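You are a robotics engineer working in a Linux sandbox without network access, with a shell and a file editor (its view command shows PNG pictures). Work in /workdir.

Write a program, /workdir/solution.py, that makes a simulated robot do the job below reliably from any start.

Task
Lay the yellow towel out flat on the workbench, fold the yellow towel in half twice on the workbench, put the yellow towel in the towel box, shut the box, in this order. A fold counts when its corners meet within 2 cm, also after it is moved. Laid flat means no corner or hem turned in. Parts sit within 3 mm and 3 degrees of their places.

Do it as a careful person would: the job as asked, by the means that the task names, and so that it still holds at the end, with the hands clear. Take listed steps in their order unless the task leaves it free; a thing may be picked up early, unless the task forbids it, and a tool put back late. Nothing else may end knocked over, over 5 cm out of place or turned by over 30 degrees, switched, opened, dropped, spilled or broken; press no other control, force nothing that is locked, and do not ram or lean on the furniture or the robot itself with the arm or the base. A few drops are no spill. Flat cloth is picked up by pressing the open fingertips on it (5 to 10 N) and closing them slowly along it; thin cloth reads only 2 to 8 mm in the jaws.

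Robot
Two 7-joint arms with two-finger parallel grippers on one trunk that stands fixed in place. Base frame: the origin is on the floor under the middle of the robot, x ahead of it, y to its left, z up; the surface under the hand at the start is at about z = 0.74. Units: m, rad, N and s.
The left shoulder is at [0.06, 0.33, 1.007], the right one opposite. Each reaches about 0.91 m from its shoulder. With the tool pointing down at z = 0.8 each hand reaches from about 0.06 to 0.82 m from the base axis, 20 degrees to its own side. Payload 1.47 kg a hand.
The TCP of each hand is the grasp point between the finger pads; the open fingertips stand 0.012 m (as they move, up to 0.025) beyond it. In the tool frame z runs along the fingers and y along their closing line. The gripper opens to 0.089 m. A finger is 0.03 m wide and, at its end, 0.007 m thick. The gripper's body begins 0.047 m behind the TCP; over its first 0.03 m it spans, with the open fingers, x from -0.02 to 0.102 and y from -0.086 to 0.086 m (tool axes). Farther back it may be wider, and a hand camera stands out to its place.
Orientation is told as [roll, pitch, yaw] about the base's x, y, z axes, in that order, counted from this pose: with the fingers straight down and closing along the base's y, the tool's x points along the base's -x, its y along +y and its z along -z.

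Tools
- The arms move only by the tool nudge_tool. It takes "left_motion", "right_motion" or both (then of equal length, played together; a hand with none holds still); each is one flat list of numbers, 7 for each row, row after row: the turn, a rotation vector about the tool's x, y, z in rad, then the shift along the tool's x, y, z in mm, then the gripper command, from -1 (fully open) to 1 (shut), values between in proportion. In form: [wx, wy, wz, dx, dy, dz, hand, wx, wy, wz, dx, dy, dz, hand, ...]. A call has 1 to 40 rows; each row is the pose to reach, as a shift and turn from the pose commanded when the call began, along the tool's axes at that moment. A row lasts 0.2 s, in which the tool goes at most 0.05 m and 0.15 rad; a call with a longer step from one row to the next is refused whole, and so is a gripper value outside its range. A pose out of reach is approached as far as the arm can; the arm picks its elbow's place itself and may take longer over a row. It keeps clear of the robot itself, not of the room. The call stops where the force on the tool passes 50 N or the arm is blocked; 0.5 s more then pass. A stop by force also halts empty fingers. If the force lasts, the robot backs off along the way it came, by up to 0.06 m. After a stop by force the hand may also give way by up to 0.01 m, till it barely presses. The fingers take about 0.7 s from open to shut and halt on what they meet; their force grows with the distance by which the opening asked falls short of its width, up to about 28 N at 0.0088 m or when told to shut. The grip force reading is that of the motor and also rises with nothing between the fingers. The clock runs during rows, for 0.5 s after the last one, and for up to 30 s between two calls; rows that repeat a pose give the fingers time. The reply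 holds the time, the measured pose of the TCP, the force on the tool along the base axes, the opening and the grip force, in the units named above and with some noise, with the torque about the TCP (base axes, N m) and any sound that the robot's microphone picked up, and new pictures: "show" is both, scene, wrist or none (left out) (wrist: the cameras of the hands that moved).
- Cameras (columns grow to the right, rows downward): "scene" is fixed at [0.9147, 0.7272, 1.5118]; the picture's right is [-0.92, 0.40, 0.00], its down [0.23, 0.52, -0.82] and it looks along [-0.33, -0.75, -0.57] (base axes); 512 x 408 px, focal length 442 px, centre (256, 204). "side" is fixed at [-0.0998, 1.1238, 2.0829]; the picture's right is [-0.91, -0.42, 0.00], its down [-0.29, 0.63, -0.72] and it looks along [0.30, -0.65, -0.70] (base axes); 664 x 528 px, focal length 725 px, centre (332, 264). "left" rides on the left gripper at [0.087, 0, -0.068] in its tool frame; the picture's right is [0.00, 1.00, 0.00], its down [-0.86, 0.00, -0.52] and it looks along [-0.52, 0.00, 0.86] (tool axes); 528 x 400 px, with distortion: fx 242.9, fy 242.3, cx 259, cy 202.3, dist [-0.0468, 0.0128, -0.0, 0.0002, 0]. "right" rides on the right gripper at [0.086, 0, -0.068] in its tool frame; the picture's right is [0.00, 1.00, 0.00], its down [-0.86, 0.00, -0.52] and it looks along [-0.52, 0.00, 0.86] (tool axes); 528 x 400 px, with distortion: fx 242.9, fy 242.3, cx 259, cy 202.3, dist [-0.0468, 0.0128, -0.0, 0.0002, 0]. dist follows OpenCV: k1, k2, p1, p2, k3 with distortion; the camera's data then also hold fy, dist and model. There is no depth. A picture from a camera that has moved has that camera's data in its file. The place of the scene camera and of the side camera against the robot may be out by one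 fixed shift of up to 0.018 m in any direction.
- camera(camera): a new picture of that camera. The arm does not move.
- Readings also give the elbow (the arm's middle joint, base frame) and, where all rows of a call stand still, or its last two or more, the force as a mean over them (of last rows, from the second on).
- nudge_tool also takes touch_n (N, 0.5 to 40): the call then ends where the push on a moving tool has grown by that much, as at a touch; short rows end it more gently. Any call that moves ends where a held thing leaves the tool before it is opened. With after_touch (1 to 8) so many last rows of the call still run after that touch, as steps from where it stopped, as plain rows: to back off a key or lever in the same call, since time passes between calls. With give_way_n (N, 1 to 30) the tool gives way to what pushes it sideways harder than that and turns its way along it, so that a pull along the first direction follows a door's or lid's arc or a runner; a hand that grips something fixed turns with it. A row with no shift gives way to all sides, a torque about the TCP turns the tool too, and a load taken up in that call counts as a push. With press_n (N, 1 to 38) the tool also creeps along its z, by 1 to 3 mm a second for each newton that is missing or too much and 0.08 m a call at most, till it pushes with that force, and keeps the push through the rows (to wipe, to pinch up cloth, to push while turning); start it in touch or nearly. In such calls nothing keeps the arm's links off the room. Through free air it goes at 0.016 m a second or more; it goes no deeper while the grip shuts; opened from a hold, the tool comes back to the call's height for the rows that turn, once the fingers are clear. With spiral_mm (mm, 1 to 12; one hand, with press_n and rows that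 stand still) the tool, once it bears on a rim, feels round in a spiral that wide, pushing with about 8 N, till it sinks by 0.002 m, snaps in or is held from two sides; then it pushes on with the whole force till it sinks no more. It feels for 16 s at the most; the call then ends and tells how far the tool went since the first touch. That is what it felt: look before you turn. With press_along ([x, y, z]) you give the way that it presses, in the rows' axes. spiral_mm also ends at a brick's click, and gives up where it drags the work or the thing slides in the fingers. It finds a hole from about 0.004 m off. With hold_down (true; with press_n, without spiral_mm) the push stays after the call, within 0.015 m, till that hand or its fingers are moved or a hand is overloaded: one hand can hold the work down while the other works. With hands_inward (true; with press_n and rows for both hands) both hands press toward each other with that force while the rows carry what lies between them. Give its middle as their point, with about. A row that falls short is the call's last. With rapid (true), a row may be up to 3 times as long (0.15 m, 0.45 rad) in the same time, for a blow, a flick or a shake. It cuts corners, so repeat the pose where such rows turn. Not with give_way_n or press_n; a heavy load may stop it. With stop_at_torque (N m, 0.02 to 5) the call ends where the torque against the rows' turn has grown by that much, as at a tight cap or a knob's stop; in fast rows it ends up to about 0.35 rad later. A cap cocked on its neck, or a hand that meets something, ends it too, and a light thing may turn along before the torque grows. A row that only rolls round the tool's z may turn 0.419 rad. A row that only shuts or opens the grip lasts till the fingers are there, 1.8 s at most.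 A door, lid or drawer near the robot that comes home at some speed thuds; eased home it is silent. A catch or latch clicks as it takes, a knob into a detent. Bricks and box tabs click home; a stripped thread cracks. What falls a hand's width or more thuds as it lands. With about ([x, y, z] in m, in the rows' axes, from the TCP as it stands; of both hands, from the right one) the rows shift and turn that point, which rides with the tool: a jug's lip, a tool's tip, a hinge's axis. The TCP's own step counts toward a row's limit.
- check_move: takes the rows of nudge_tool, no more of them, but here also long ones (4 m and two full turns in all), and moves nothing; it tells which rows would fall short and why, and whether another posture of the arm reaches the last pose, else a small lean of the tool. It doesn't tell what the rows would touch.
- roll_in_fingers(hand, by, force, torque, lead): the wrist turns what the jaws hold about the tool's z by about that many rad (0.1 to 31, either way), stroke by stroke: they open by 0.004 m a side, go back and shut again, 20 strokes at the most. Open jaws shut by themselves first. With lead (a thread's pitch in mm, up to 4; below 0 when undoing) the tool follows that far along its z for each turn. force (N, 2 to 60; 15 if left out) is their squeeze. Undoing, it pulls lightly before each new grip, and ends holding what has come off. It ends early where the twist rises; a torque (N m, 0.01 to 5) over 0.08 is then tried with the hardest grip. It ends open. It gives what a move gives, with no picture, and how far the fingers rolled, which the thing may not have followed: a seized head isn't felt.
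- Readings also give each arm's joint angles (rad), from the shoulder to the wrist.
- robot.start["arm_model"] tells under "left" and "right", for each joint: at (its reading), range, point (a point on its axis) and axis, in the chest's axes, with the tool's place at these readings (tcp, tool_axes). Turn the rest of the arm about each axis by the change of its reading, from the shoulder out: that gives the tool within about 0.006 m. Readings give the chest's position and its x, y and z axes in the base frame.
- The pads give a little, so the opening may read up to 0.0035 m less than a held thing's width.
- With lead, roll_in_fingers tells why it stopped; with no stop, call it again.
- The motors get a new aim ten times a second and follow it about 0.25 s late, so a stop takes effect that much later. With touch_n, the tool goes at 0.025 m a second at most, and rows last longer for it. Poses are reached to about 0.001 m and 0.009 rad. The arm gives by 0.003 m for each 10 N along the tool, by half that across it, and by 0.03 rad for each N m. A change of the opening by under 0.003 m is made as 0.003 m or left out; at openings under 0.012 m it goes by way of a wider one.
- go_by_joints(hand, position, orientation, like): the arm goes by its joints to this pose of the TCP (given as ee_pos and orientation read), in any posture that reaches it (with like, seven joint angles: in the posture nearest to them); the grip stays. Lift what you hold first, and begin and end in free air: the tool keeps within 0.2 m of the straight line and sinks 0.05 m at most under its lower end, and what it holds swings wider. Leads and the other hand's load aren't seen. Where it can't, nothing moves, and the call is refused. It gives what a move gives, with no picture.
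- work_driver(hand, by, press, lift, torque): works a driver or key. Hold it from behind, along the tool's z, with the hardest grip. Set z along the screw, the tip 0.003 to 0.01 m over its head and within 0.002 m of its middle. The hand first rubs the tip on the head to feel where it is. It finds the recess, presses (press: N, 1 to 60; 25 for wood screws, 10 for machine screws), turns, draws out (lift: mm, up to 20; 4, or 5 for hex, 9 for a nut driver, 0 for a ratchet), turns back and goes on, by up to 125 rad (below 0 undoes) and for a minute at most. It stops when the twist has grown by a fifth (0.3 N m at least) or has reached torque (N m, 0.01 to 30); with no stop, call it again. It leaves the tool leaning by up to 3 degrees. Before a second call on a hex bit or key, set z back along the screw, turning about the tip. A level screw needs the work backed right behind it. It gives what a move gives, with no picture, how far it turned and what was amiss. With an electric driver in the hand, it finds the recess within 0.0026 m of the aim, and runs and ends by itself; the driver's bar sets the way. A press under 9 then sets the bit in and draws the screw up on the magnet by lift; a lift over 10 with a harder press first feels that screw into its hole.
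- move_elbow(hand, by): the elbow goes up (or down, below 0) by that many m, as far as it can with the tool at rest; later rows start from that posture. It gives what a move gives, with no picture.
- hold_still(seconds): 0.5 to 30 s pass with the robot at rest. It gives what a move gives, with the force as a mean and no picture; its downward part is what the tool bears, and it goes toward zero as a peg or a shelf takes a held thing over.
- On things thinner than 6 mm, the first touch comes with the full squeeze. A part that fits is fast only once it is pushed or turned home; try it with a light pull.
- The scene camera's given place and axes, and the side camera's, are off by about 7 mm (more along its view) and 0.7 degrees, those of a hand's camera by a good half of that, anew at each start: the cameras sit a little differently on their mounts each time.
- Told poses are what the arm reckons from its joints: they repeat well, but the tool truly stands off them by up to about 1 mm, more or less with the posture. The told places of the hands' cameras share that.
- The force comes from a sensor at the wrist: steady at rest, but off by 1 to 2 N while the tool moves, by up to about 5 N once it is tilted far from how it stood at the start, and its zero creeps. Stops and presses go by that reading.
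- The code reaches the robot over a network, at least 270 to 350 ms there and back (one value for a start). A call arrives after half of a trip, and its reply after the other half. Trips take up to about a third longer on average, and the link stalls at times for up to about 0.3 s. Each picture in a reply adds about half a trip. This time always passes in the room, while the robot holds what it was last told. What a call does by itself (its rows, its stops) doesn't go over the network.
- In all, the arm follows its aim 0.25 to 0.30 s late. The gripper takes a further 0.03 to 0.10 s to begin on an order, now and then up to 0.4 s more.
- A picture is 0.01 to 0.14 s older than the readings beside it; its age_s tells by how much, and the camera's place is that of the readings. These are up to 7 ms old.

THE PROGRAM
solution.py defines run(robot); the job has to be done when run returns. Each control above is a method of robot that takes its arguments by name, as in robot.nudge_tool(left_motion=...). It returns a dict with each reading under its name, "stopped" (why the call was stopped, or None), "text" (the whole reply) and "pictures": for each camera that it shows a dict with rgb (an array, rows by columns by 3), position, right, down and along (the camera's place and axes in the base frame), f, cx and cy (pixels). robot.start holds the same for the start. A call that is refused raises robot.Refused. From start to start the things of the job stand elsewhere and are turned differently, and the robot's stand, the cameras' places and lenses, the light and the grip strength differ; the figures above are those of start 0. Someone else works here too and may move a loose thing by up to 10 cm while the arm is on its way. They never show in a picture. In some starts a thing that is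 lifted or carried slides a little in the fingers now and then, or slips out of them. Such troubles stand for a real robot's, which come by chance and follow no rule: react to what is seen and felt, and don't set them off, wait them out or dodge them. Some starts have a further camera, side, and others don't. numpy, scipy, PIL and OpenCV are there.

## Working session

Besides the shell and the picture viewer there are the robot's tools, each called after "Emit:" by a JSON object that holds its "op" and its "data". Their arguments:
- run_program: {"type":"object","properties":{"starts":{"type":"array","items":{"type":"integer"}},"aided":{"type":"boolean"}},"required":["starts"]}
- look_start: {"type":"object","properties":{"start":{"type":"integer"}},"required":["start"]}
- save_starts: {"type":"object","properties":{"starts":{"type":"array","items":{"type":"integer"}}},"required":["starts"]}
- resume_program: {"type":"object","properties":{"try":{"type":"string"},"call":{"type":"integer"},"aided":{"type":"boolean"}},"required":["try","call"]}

Start 0 reads:
time_s: 0.0
left_ee_pos: [0.4525, 0.0963, 1.0465]
left_orientation: [0.0, -0.002, 0.002]
left_ft_force: [0.0, 0.0, 0.0]
left_ft_torque: [0.0, 0.0, 0.0]
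left_grip_width: 0.0888
left_gripper_force: 0.0
left_joint angles: [0.485, -0.077, 0.052, 1.899, 0.002, 1.319, -2.606]
left_elbow: [0.0851, 0.3141, 1.303]
right_ee_pos: [0.3932, -0.2441, 1.0499]
right_orientation: [-0.002, 0.0, 0.0]
right_ft_force: [0.0, 0.0, 0.0]
right_ft_torque: [0.0, 0.0, 0.0]
right_grip_width: 0.0888
right_gripper_force: 0.1
right_joint angles: [1.307, -0.714, -0.761, 2.215, -0.469, 1.496, -2.419]
right_elbow: [0.053, -0.497, 1.253]
chest position: [0.0001, -0.0001, 1.0071]
chest axes: [[1.0, 0.0004, 0.0], [-0.0004, 1.0, 0.0], [0.0, 0.0, 1.0]]
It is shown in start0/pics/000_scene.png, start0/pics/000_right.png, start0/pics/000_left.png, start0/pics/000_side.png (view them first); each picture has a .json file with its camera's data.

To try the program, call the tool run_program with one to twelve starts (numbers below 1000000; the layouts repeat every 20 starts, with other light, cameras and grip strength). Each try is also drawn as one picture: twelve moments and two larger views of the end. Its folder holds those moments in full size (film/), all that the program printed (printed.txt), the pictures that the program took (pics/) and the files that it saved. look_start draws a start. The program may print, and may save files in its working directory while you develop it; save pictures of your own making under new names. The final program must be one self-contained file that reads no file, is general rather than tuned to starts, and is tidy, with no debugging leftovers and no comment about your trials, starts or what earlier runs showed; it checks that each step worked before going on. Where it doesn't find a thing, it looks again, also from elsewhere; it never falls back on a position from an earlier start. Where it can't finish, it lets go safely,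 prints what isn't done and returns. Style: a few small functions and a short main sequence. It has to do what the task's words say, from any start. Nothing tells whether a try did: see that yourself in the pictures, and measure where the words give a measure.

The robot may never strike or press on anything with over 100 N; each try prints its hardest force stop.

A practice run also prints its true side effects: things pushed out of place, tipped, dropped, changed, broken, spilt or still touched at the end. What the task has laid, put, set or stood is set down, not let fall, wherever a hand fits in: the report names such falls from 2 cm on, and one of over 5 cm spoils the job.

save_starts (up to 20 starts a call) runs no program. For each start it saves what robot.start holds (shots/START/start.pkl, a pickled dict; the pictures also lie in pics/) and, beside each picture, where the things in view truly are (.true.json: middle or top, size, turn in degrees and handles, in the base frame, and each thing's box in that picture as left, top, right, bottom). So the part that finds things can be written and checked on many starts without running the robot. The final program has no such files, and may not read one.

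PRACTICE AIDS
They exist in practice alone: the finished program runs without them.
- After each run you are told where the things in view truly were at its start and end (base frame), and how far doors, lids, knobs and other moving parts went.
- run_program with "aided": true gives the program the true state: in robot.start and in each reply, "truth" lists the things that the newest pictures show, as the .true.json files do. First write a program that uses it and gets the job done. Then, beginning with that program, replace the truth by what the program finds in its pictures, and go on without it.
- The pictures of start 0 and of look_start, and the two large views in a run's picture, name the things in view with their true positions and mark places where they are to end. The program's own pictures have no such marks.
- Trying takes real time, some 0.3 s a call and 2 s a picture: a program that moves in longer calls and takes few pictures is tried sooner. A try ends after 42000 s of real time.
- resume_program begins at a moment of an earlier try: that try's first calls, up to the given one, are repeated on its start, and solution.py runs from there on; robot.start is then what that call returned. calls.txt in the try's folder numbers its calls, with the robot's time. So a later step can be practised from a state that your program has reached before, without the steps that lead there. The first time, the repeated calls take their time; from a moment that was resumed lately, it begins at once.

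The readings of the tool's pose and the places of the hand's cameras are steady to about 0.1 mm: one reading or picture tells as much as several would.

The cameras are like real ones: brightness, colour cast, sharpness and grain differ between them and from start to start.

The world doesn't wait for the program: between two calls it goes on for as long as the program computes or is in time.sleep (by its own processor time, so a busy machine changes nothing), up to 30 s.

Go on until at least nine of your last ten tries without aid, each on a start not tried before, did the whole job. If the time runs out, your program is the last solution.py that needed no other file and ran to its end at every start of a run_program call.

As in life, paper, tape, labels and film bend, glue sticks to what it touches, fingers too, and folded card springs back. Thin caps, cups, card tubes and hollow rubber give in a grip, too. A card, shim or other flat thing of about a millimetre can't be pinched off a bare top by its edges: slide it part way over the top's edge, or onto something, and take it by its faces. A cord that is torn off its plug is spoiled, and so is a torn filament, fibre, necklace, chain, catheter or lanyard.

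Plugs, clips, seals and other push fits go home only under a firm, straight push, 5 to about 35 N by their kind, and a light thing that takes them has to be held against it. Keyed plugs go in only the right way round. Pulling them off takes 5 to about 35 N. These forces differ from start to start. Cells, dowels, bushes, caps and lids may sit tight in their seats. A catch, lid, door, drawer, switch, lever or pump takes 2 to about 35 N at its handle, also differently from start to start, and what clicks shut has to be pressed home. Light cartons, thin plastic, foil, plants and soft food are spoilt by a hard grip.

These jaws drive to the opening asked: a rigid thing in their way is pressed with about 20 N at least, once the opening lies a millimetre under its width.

```bash
cd /workdir; ls -laR . | head -50; cat start0/pics/*.json; nproc; python3 -V
```

```text
.:
total 16
drwxr-xr-x  4 agent agent 4096 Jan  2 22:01 .
drwxr-xr-x 22 root  root  4096 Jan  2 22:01 ..
drwxr-xr-x  2 agent agent 4096 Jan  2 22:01 pics
drwxr-xr-x  3 agent agent 4096 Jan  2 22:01 start0

./pics:
total 8
drwxr-xr-x 2 agent agent 4096 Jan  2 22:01 .
drwxr-xr-x 4 agent agent 4096 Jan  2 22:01 ..

./start0:
total 12
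drwxr-xr-x 3 agent agent 4096 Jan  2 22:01 .
drwxr-xr-x 4 agent agent 4096 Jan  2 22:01 ..
drwxr-xr-x 2 agent agent 4096 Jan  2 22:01 pics

./start0/pics:
total 1268
drwxr-xr-x 2 agent agent   4096 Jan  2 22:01 .
drwxr-xr-x 3 agent agent   4096 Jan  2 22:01 ..
-rw-r--r-- 1 agent agent    271 Jan  1  1970 000_left.json
-rw-r--r-- 1 agent agent 234188 Jan  1  1970 000_left.png
-rw-r--r-- 1 agent agent    272 Jan  1  1970 000_right.json
-rw-r--r-- 1 agent agent 227878 Jan  1  1970 000_right.png
-rw-r--r-- 1 agent agent    196 Jan  1  1970 000_scene.json
-rw-r--r-- 1 agent agent 309148 Jan  1  1970 000_scene.png
-rw-r--r-- 1 agent agent    200 Jan  1  1970 000_side.json
-rw-r--r-- 1 agent agent 493227 Jan  1  1970 000_side.png
{"position": [0.3662, 0.0982, 1.1137], "right": [-0.0018, 1.0, 0.0002], "down": [0.8547, 0.0015, 0.5191], "along": [0.5191, 0.0011, -0.8547], "f": 242.9, "cx": 259.0, "cy": 202.3, "fy": 242.3, "dist": [-0.0468, 0.0128, -0.0, 0.0002, 0], "model": "radial", "age_s": 0.029}{"position": [0.306, -0.2446, 1.1173], "right": [0.0005, 1.0, -0.0014], "down": [0.8554, 0.0003, 0.5179], "along": [0.5179, -0.0015, -0.8554], "f": 242.9, "cx": 259.0, "cy": 202.3, "fy": 242.3, "dist": [-0.0468, 0.0128, -0.0, 0.0002, 0], "model": "radial", "age_s": 0.036}{"position": [0.9147, 0.7272, 1.5118], "right": [-0.9154, 0.4025, 0.0], "down": [0.2295, 0.522, -0.8215], "along": [-0.3307, -0.752, -0.5702], "f": 442.3, "cx": 256.0, "cy": 204.0, "age_s": 0.082}{"position": [-0.0998, 1.1238, 2.0829], "right": [-0.9079, -0.4191, 0.0], "down": [-0.2916, 0.6316, -0.7183], "along": [0.3011, -0.6522, -0.6957], "f": 725.3, "cx": 332.0, "cy": 264.0, "age_s": 0.106}2
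Python 3.13.15
```

View /workdir/start0/pics/000_scene.png

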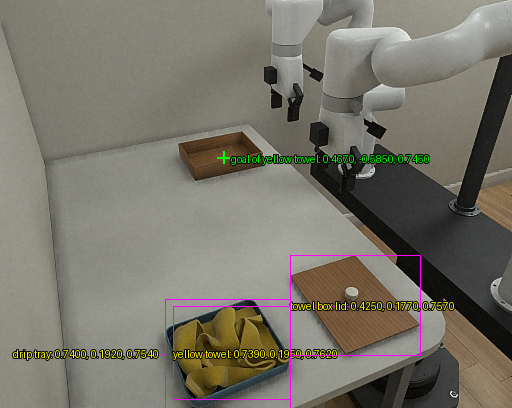

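View /workdir/start0/pics/000_side.png

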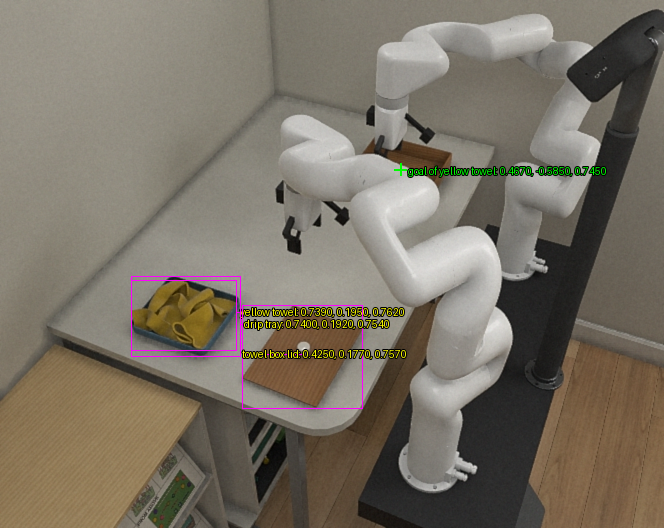

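View /workdir/start0/pics/000_left.png

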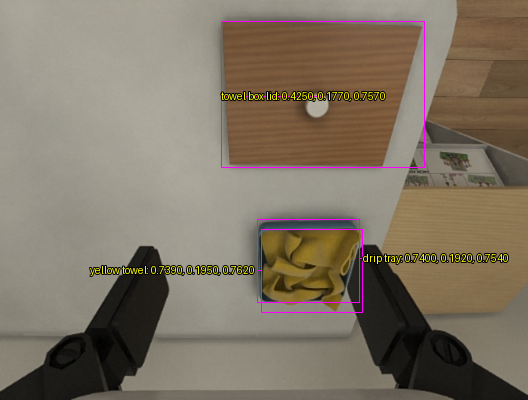

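View /workdir/start0/pics/000_right.png

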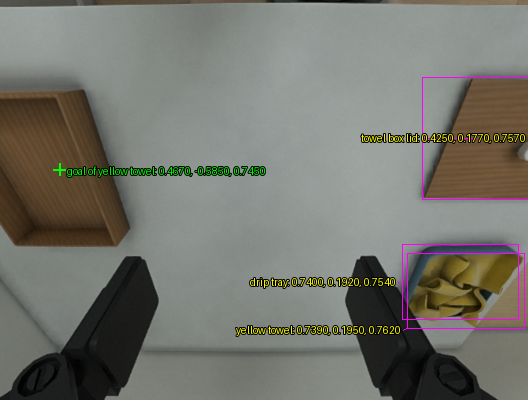

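Emit:
{"op": "save_starts", "data": {"starts": [0,1,2,3,4,5,6,7,8,9,10,11,12,13,14,15,16,17,18,19]}}

```text
shots/0: start.pkl, pics/000_scene.true.json, pics/000_right.true.json, pics/000_left.true.json, pics/000_side.true.json
shots/1: start.pkl, pics/000_scene.true.json, pics/000_right.true.json, pics/000_left.true.json, pics/000_side.true.json
shots/2: start.pkl, pics/000_scene.true.json, pics/000_right.true.json, pics/000_left.true.json, pics/000_side.true.json
shots/3: start.pkl, pics/000_scene.true.json, pics/000_right.true.json, pics/000_left.true.json, pics/000_side.true.json
shots/4: start.pkl, pics/000_scene.true.json, pics/000_right.true.json, pics/000_left.true.json, pics/000_side.true.json
shots/5: start.pkl, pics/000_scene.true.json, pics/000_right.true.json, pics/000_left.true.json, pics/000_side.true.json
shots/6: start.pkl, pics/000_scene.true.json, pics/000_right.true.json, pics/000_left.true.json, pics/000_side.true.json
shots/7: start.pkl, pics/000_scene.true.json, pics/000_right.true.json, pics/000_left.true.json, pics/000_side.true.json
shots/8: start.pkl, pics/000_scene.true.json, pics/000_right.true.json, pics/000_left.true.json, pics/000_side.true.json
shots/9: start.pkl, pics/000_scene.true.json, pics/000_right.true.json, pics/000_left.true.json, pics/000_side.true.json
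shots/10: start.pkl, pics/000_scene.true.json, pics/000_right.true.json, pics/000_left.true.json, pics/000_side.true.json
shots/11: start.pkl, pics/000_scene.true.json, pics/000_right.true.json, pics/000_left.true.json, pics/000_side.true.json
shots/12: start.pkl, pics/000_scene.true.json, pics/000_right.true.json, pics/000_left.true.json, pics/000_side.true.json
shots/13: start.pkl, pics/000_scene.true.json, pics/000_right.true.json, pics/000_left.true.json, pics/000_side.true.json
shots/14: start.pkl, pics/000_scene.true.json, pics/000_right.true.json, pics/000_left.true.json, pics/000_side.true.json
shots/15: start.pkl, pics/000_scene.true.json, pics/000_right.true.json, pics/000_left.true.json, pics/000_side.true.json
shots/16: start.pkl, pics/000_scene.true.json, pics/000_right.true.json, pics/000_left.true.json, pics/000_side.true.json
shots/17: start.pkl, pics/000_scene.true.json, pics/000_right.true.json, pics/000_left.true.json, pics/000_side.true.json
shots/18: start.pkl, pics/000_scene.true.json, pics/000_right.true.json, pics/000_left.true.json, pics/000_side.true.json
shots/19: start.pkl, pics/000_scene.true.json, pics/000_right.true.json, pics/000_left.true.json, pics/000_side.true.json
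```

```bash
cd /workdir; ls shots/0 shots/0/pics; cat shots/0/pics/000_scene.true.json; echo; python3 -c "
import pickle
s=pickle.load(open('shots/0/start.pkl','rb'))
for k,v in s.items():
    if k=='pictures':
        for c,p in v.items(): print(c,{a:(b if a!='rgb' else b.shape) for a,b in p.items()})
    else: print(k,repr(v))
"; pip list 2>/dev/null; free -g
```

```text
shots/0:
pics
start.pkl

shots/0/pics:
000_left.json
000_left.png
000_left.true.json
000_right.json
000_right.png
000_right.true.json
000_scene.json
000_scene.png
000_scene.true.json
000_side.json
000_side.png
000_side.true.json
{"time_s": 0.0, "things": [{"name": "yellow towel", "centre": [0.739, 0.195, 0.762], "corners": [[0.641, 0.281, 0.776], [0.644, 0.102, 0.747], [0.819, 0.105, 0.756], [0.836, 0.278, 0.755]], "top_z": 0.799, "own_corners": [[0.768, 0.141, 0.76], [0.842, 0.264, 0.796], [0.641, 0.281, 0.776], [0.644, 0.102, 0.747]], "lies_open": 0.32, "box": [173, 306, 290, 399]}, {"name": "workbench", "top": [0.647, -0.245, 0.74], "size": [1.18, 0.78], "yaw": -90.0}, {"name": "towel box", "top": [0.467, -0.585, 0.745], "size": [0.18, 0.24], "yaw": -90.0}, {"name": "towel box lid", "centre": [0.425, 0.177, 0.757], "size": [0.19, 0.25, 0.034], "yaw": -1.0, "tilt": 0, "foot_top_z": [0.74, 0.774], "box": [290, 255, 420, 355]}, {"name": "drip tray", "centre": [0.74, 0.192, 0.754], "size": [0.19, 0.21, 0.028], "yaw": -89.0, "tilt": 0, "foot_top_z": [0.74, 0.768], "box": [165, 299, 290, 408]}]}
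stopped None
text 'time_s: 0.0\nleft_ee_pos: [0.4525, 0.0963, 1.0465]\nleft_orientation: [0.0, -0.002, 0.002]\nleft_ft_force: [0.0, 0.0, 0.0]\nleft_ft_torque: [0.0, 0.0, 0.0]\nleft_grip_width: 0.0888\nleft_gripper_force: 0.0\nleft_joint angles: [0.485, -0.077, 0.052, 1.899, 0.002, 1.319, -2.606]\nleft_elbow: [0.0851, 0.3141, 1.303]\nright_ee_pos: [0.3932, -0.2441, 1.0499]\nright_orientation: [-0.002, 0.0, 0.0]\nright_ft_force: [0.0, 0.0, 0.0]\nright_ft_torque: [0.0, 0.0, 0.0]\nright_grip_width: 0.0888\nright_gripper_force: 0.1\nright_joint angles: [1.307, -0.714, -0.761, 2.215, -0.469, 1.496, -2.419]\nright_elbow: [0.053, -0.497, 1.253]\nchest position: [0.0001, -0.0001, 1.0071]\nchest axes: [[1.0, 0.0004, 0.0], [-0.0004, 1.0, 0.0], [0.0, 0.0, 1.0]]'
time_s 0.0
left_ee_pos [0.4525, 0.0963, 1.0465]
left_orientation [0.0, -0.002, 0.002]
left_ft_force [0.0, 0.0, 0.0]
left_ft_torque [0.0, 0.0, 0.0]
left_grip_width 0.0888
left_gripper_force 0.0
left_joint angles [0.485, -0.077, 0.052, 1.899, 0.002, 1.319, -2.606]
left_elbow [0.0851, 0.3141, 1.303]
right_ee_pos [0.3932, -0.2441, 1.0499]
right_orientation [-0.002, 0.0, 0.0]
right_ft_force [0.0, 0.0, 0.0]
right_ft_torque [0.0, 0.0, 0.0]
right_grip_width 0.0888
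right_gripper_force 0.1
right_joint angles [1.307, -0.714, -0.761, 2.215, -0.469, 1.496, -2.419]
right_elbow [0.053, -0.497, 1.253]
chest position [0.0001, -0.0001, 1.0071]
chest axes [[1.0, 0.0004, 0.0], [-0.0004, 1.0, 0.0], [0.0, 0.0, 1.0]]
scene {'position': array([0.9147, 0.7272, 1.5118]), 'right': array([-0.9154,  0.4025,  0.    ]), 'down': array([ 0.2295,  0.522 , -0.8215]), 'along': array([-0.3307, -0.752 , -0.5702]), 'f': 442.3, 'cx': 256.0, 'cy': 204.0, 'age_s': 0.082, 'rgb': (408, 512, 3)}
right {'position': array([ 0.306 , -0.2446,  1.1173]), 'right': array([ 5.0e-04,  1.0e+00, -1.4e-03]), 'down': array([8.554e-01, 3.000e-04, 5.179e-01]), 'along': array([ 0.5179, -0.0015, -0.8554]), 'f': 242.9, 'cx': 259.0, 'cy': 202.3, 'fy': 242.3, 'dist': array([-0.0468,  0.0128, -0.    ,  0.0002,  0.    ]), 'model': 'radial', 'age_s': 0.036, 'rgb': (400, 528, 3)}
left {'position': array([0.3662, 0.0982, 1.1137]), 'right': array([-1.8e-03,  1.0e+00,  2.0e-04]), 'down': array([0.8547, 0.0015, 0.5191]), 'along': array([ 0.5191,  0.0011, -0.8547]), 'f': 242.9, 'cx': 259.0, 'cy': 202.3, 'fy': 242.3, 'dist': array([-0.0468,  0.0128, -0.    ,  0.0002,  0.    ]), 'model': 'radial', 'age_s': 0.029, 'rgb': (400, 528, 3)}
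side {'position': array([-0.0998,  1.1238,  2.0829]), 'right': array([-0.9079, -0.4191,  0.    ]), 'down': array([-0.2916,  0.6316, -0.7183]), 'along': array([ 0.3011, -0.6522, -0.6957]), 'f': 725.3, 'cx': 332.0, 'cy': 264.0, 'age_s': 0.106, 'rgb': (528, 664, 3)}
arm_model {'left': {'at': [0.48433, -0.07749, 0.05166, 1.89909, 0.00244, 1.31895, -2.6049], 'range': [[-3.05433, 3.05433], [-2.02458, 2.05949], [-3.05433, 3.05433], [-0.05236, 3.15905], [-3.05433, 3.05433], [-1.65806, 3.10669], [-3.05433, 3.05433]], 'point': [[0.06, 0.33, 0.0], [0.06, 0.33, 0.0], [0.0399, 0.3406, 0.2921], [0.0849, 0.3138, 0.2962], [0.3868, 0.1347, 0.2862], [0.3868, 0.1347, 0.2862], [0.4523, 0.096, 0.1893]], 'axis': [[0.0, 0.0, -1.0], [0.4656, 0.885, 0.0], [0.0685, -0.036, -0.997], [0.5105, 0.8599, 0.004], [-0.8335, 0.4937, 0.2483], [0.51, 0.8602, 0.0016], [-0.0016, -0.0009, 1.0]], 'slides': [False, False, False, False, False, False, False], 'tcp': [0.4526, 0.0961, 0.0395], 'tool_axes': [[-1.0, -0.0015, -0.0016], [-0.0015, 1.0, 0.0009], [0.0016, 0.0009, -1.0]]}, 'right': {'at': [1.30725, -0.71314, -0.76079, 2.21465, -0.47037, 1.49627, -2.41938], 'range': [[-3.05433, 3.05433], [-2.02458, 2.05949], [-3.05433, 3.05433], [-0.05236, 3.15905], [-3.05433, 3.05433], [-1.65806, 3.10669], [-3.05433, 3.05433]], 'point': [[0.06, -0.33, 0.0], [0.06, -0.33, 0.0], [0.0101, -0.5151, 0.2216], [0.0525, -0.4967, 0.2465], [0.336, -0.2941, 0.2897], [0.336, -0.2941, 0.2897], [0.3931, -0.244, 0.1927]], 'axis': [[0.0, 0.0, 1.0], [-0.9655, 0.2605, 0.0], [-0.1704, -0.6316, 0.7564], [-0.5635, 0.6921, 0.451], [0.7488, 0.6585, -0.075], [-0.6604, 0.7509, -0.0009], [0.0002, -0.0011, -1.0]], 'slides': [False, False, False, False, False, False, False], 'tcp': [0.3931, -0.2442, 0.0429], 'tool_axes': [[-1.0, 0.0008, -0.0002], [0.0008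, 1.0, -0.0011], [0.0002, -0.0011, -1.0]]}}
               total        used        free      shared  buff/cache   available
Mem:               3           0           3           0           0           3
Swap:              0           0           0
```

```bash
cd /workdir; mkdir -p dev v; cat > dev/sheet.py <<'E'
import pickle,numpy as np,cv2,json,glob
for cam in ['scene']:
  for part in range(2):
    ims=[]
    for i in range(part*10,part*10+10):
        s=pickle.load(open(f'shots/{i}/start.pkl','rb'))
        im=s['pictures'][cam]['rgb'][:,:,::-1].copy()
        im=cv2.resize(im,(480,380))
        cv2.putText(im,str(i),(5,25),0,0.9,(0,0,255),2)
        ims.append(im)
    ims+= [ims[0]*0]*2
    cv2.imwrite(f'v/sheet_{cam}{part}.png',np.vstack([np.hstack(ims[r*4:r*4+4]) for r in range(3)]))
for i in range(20):
    s=pickle.load(open(f'shots/{i}/start.pkl','rb'))
    print(i,{c:(p['rgb'].shape[:2],round(p['f'])) for c,p in s['pictures'].items()},s['left_ee_pos'],s['right_ee_pos'],s['chest position'], s['pictures']['scene']['position'])
E
python3 dev/sheet.py
```

```text
0 {'scene': ((408, 512), 442), 'right': ((400, 528), 243), 'left': ((400, 528), 243), 'side': ((528, 664), 725)} [0.4525, 0.0963, 1.0465] [0.3932, -0.2441, 1.0499] [0.0001, -0.0001, 1.0071] [0.9147 0.7272 1.5118]
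1 {'scene': ((408, 512), 422), 'right': ((400, 528), 243), 'left': ((400, 528), 243), 'side': ((528, 664), 599)} [0.4362, 0.1548, 1.0439] [0.4335, -0.1626, 1.0081] [0.0002, -0.0, 1.0071] [0.7986 0.5024 1.832 ]
2 {'scene': ((408, 512), 423), 'right': ((400, 528), 243), 'left': ((400, 528), 243), 'side': ((528, 664), 725)} [0.4216, 0.1894, 1.0652] [0.4261, -0.1806, 1.0541] [0.0, 0.0, 1.007] [0.6124 0.7673 1.5876]
3 {'scene': ((408, 512), 525), 'right': ((400, 528), 243), 'left': ((400, 528), 243), 'side': ((528, 664), 725)} [0.4204, 0.193, 1.0275] [0.4077, -0.2193, 1.0266] [-0.0001, 0.0002, 1.007] [0.6676 0.9162 1.9565]
4 {'scene': ((408, 512), 381), 'right': ((400, 528), 243), 'left': ((400, 528), 243), 'side': ((528, 664), 725)} [0.4466, 0.1217, 0.9878] [0.4189, -0.1967, 1.0731] [-0.0, -0.0, 1.0071] [0.5569 0.6055 1.7422]
5 {'scene': ((408, 512), 560), 'right': ((400, 528), 243), 'left': ((400, 528), 243), 'side': ((528, 664), 502)} [0.4574, 0.3035, 1.0475] [0.442, -0.1371, 1.0632] [-0.0, 0.0, 1.0069] [0.583  1.2414 2.3019]
6 {'scene': ((408, 512), 446), 'right': ((400, 528), 243), 'left': ((400, 528), 243), 'side': ((528, 664), 725)} [0.4565, 0.2771, 1.0156] [0.5025, -0.2045, 0.9912] [0.0002, -0.0001, 1.0069] [0.8934 0.7955 1.5581]
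7 {'scene': ((408, 512), 443), 'right': ((400, 528), 243), 'left': ((400, 528), 243), 'side': ((528, 664), 725)} [0.4228, 0.1891, 1.0555] [0.4825, -0.2285, 1.0064] [-0.0001, 0.0001, 1.0069] [0.9033 0.7965 1.5524]
8 {'scene': ((408, 512), 440), 'right': ((400, 528), 243), 'left': ((400, 528), 243), 'side': ((528, 664), 566)} [0.4252, 0.1825, 1.0586] [0.4354, -0.1569, 1.0662] [-0.0002, -0.0001, 1.007] [0.1773 0.7608 1.4704]
9 {'scene': ((408, 512), 550), 'right': ((400, 528), 243), 'left': ((400, 528), 243), 'side': ((528, 664), 534)} [0.4361, 0.1547, 0.9974] [0.5318, -0.2621, 0.9939] [-0.0, -0.0001, 1.0068] [0.4959 1.0999 1.7146]
10 {'scene': ((408, 512), 430), 'right': ((400, 528), 243), 'left': ((400, 528), 243), 'side': ((528, 664), 725)} [0.4287, 0.1744, 1.0303] [0.3695, -0.1303, 1.0939] [0.0001, 0.0001, 1.007] [0.8653 0.6273 1.7303]
11 {'scene': ((408, 512), 390), 'right': ((400, 528), 243), 'left': ((400, 528), 243), 'side': ((528, 664), 725)} [0.3778, 0.2664, 1.0944] [0.3839, -0.081, 1.0962] [-0.0001, 0.0, 1.0071] [0.6006 0.6165 1.8531]
12 {'scene': ((408, 512), 560), 'right': ((400, 528), 243), 'left': ((400, 528), 243), 'side': ((528, 664), 725)} [0.4285, 0.1753, 1.0251] [0.4322, -0.1675, 1.0739] [-0.0001, -0.0, 1.007] [0.8449 1.0387 1.8549]
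13 {'scene': ((408, 512), 441), 'right': ((400, 528), 243), 'left': ((400, 528), 243), 'side': ((528, 664), 725)} [0.3709, 0.1252, 1.0783] [0.4232, -0.1875, 1.0186] [0.0, 0.0001, 1.007] [0.648  0.7921 1.5456]
14 {'scene': ((408, 512), 434), 'right': ((400, 528), 243), 'left': ((400, 528), 243), 'side': ((528, 664), 631)} [0.4533, 0.0931, 1.0163] [0.4384, -0.2261, 1.0608] [0.0001, -0.0, 1.007] [0.852  0.5308 1.7777]
15 {'scene': ((408, 512), 426), 'right': ((400, 528), 243), 'left': ((400, 528), 243), 'side': ((528, 664), 725)} [0.4321, 0.1652, 1.0594] [0.4355, -0.1573, 1.0731] [-0.0001, 0.0, 1.007] [0.8931 0.5932 1.7991]
16 {'scene': ((408, 512), 449), 'right': ((400, 528), 243), 'left': ((400, 528), 243), 'side': ((528, 664), 654)} [0.3689, 0.1312, 1.0916] [0.436, -0.2597, 1.0628] [-0.0001, -0.0001, 1.007] [0.6965 0.7632 1.5799]
17 {'scene': ((408, 512), 482), 'right': ((400, 528), 243), 'left': ((400, 528), 243), 'side': ((528, 664), 725)} [0.4482, 0.1135, 1.0292] [0.3842, -0.2579, 1.0969] [0.0, 0.0001, 1.0067] [0.4103 0.6309 2.1394]
18 {'scene': ((408, 512), 560), 'right': ((400, 528), 243), 'left': ((400, 528), 243), 'side': ((528, 664), 725)} [0.4457, 0.1216, 1.0116] [0.521, -0.3247, 0.9914] [-0.0001, -0.0001, 1.007] [0.8523 1.013  1.7588]
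19 {'scene': ((408, 512), 410), 'right': ((400, 528), 243), 'left': ((400, 528), 243), 'side': ((528, 664), 725)} [0.427, 0.1774, 1.0246] [0.5404, -0.297, 1.0141] [0.0, -0.0, 1.0071] [0.6518 0.5693 1.8024]
```

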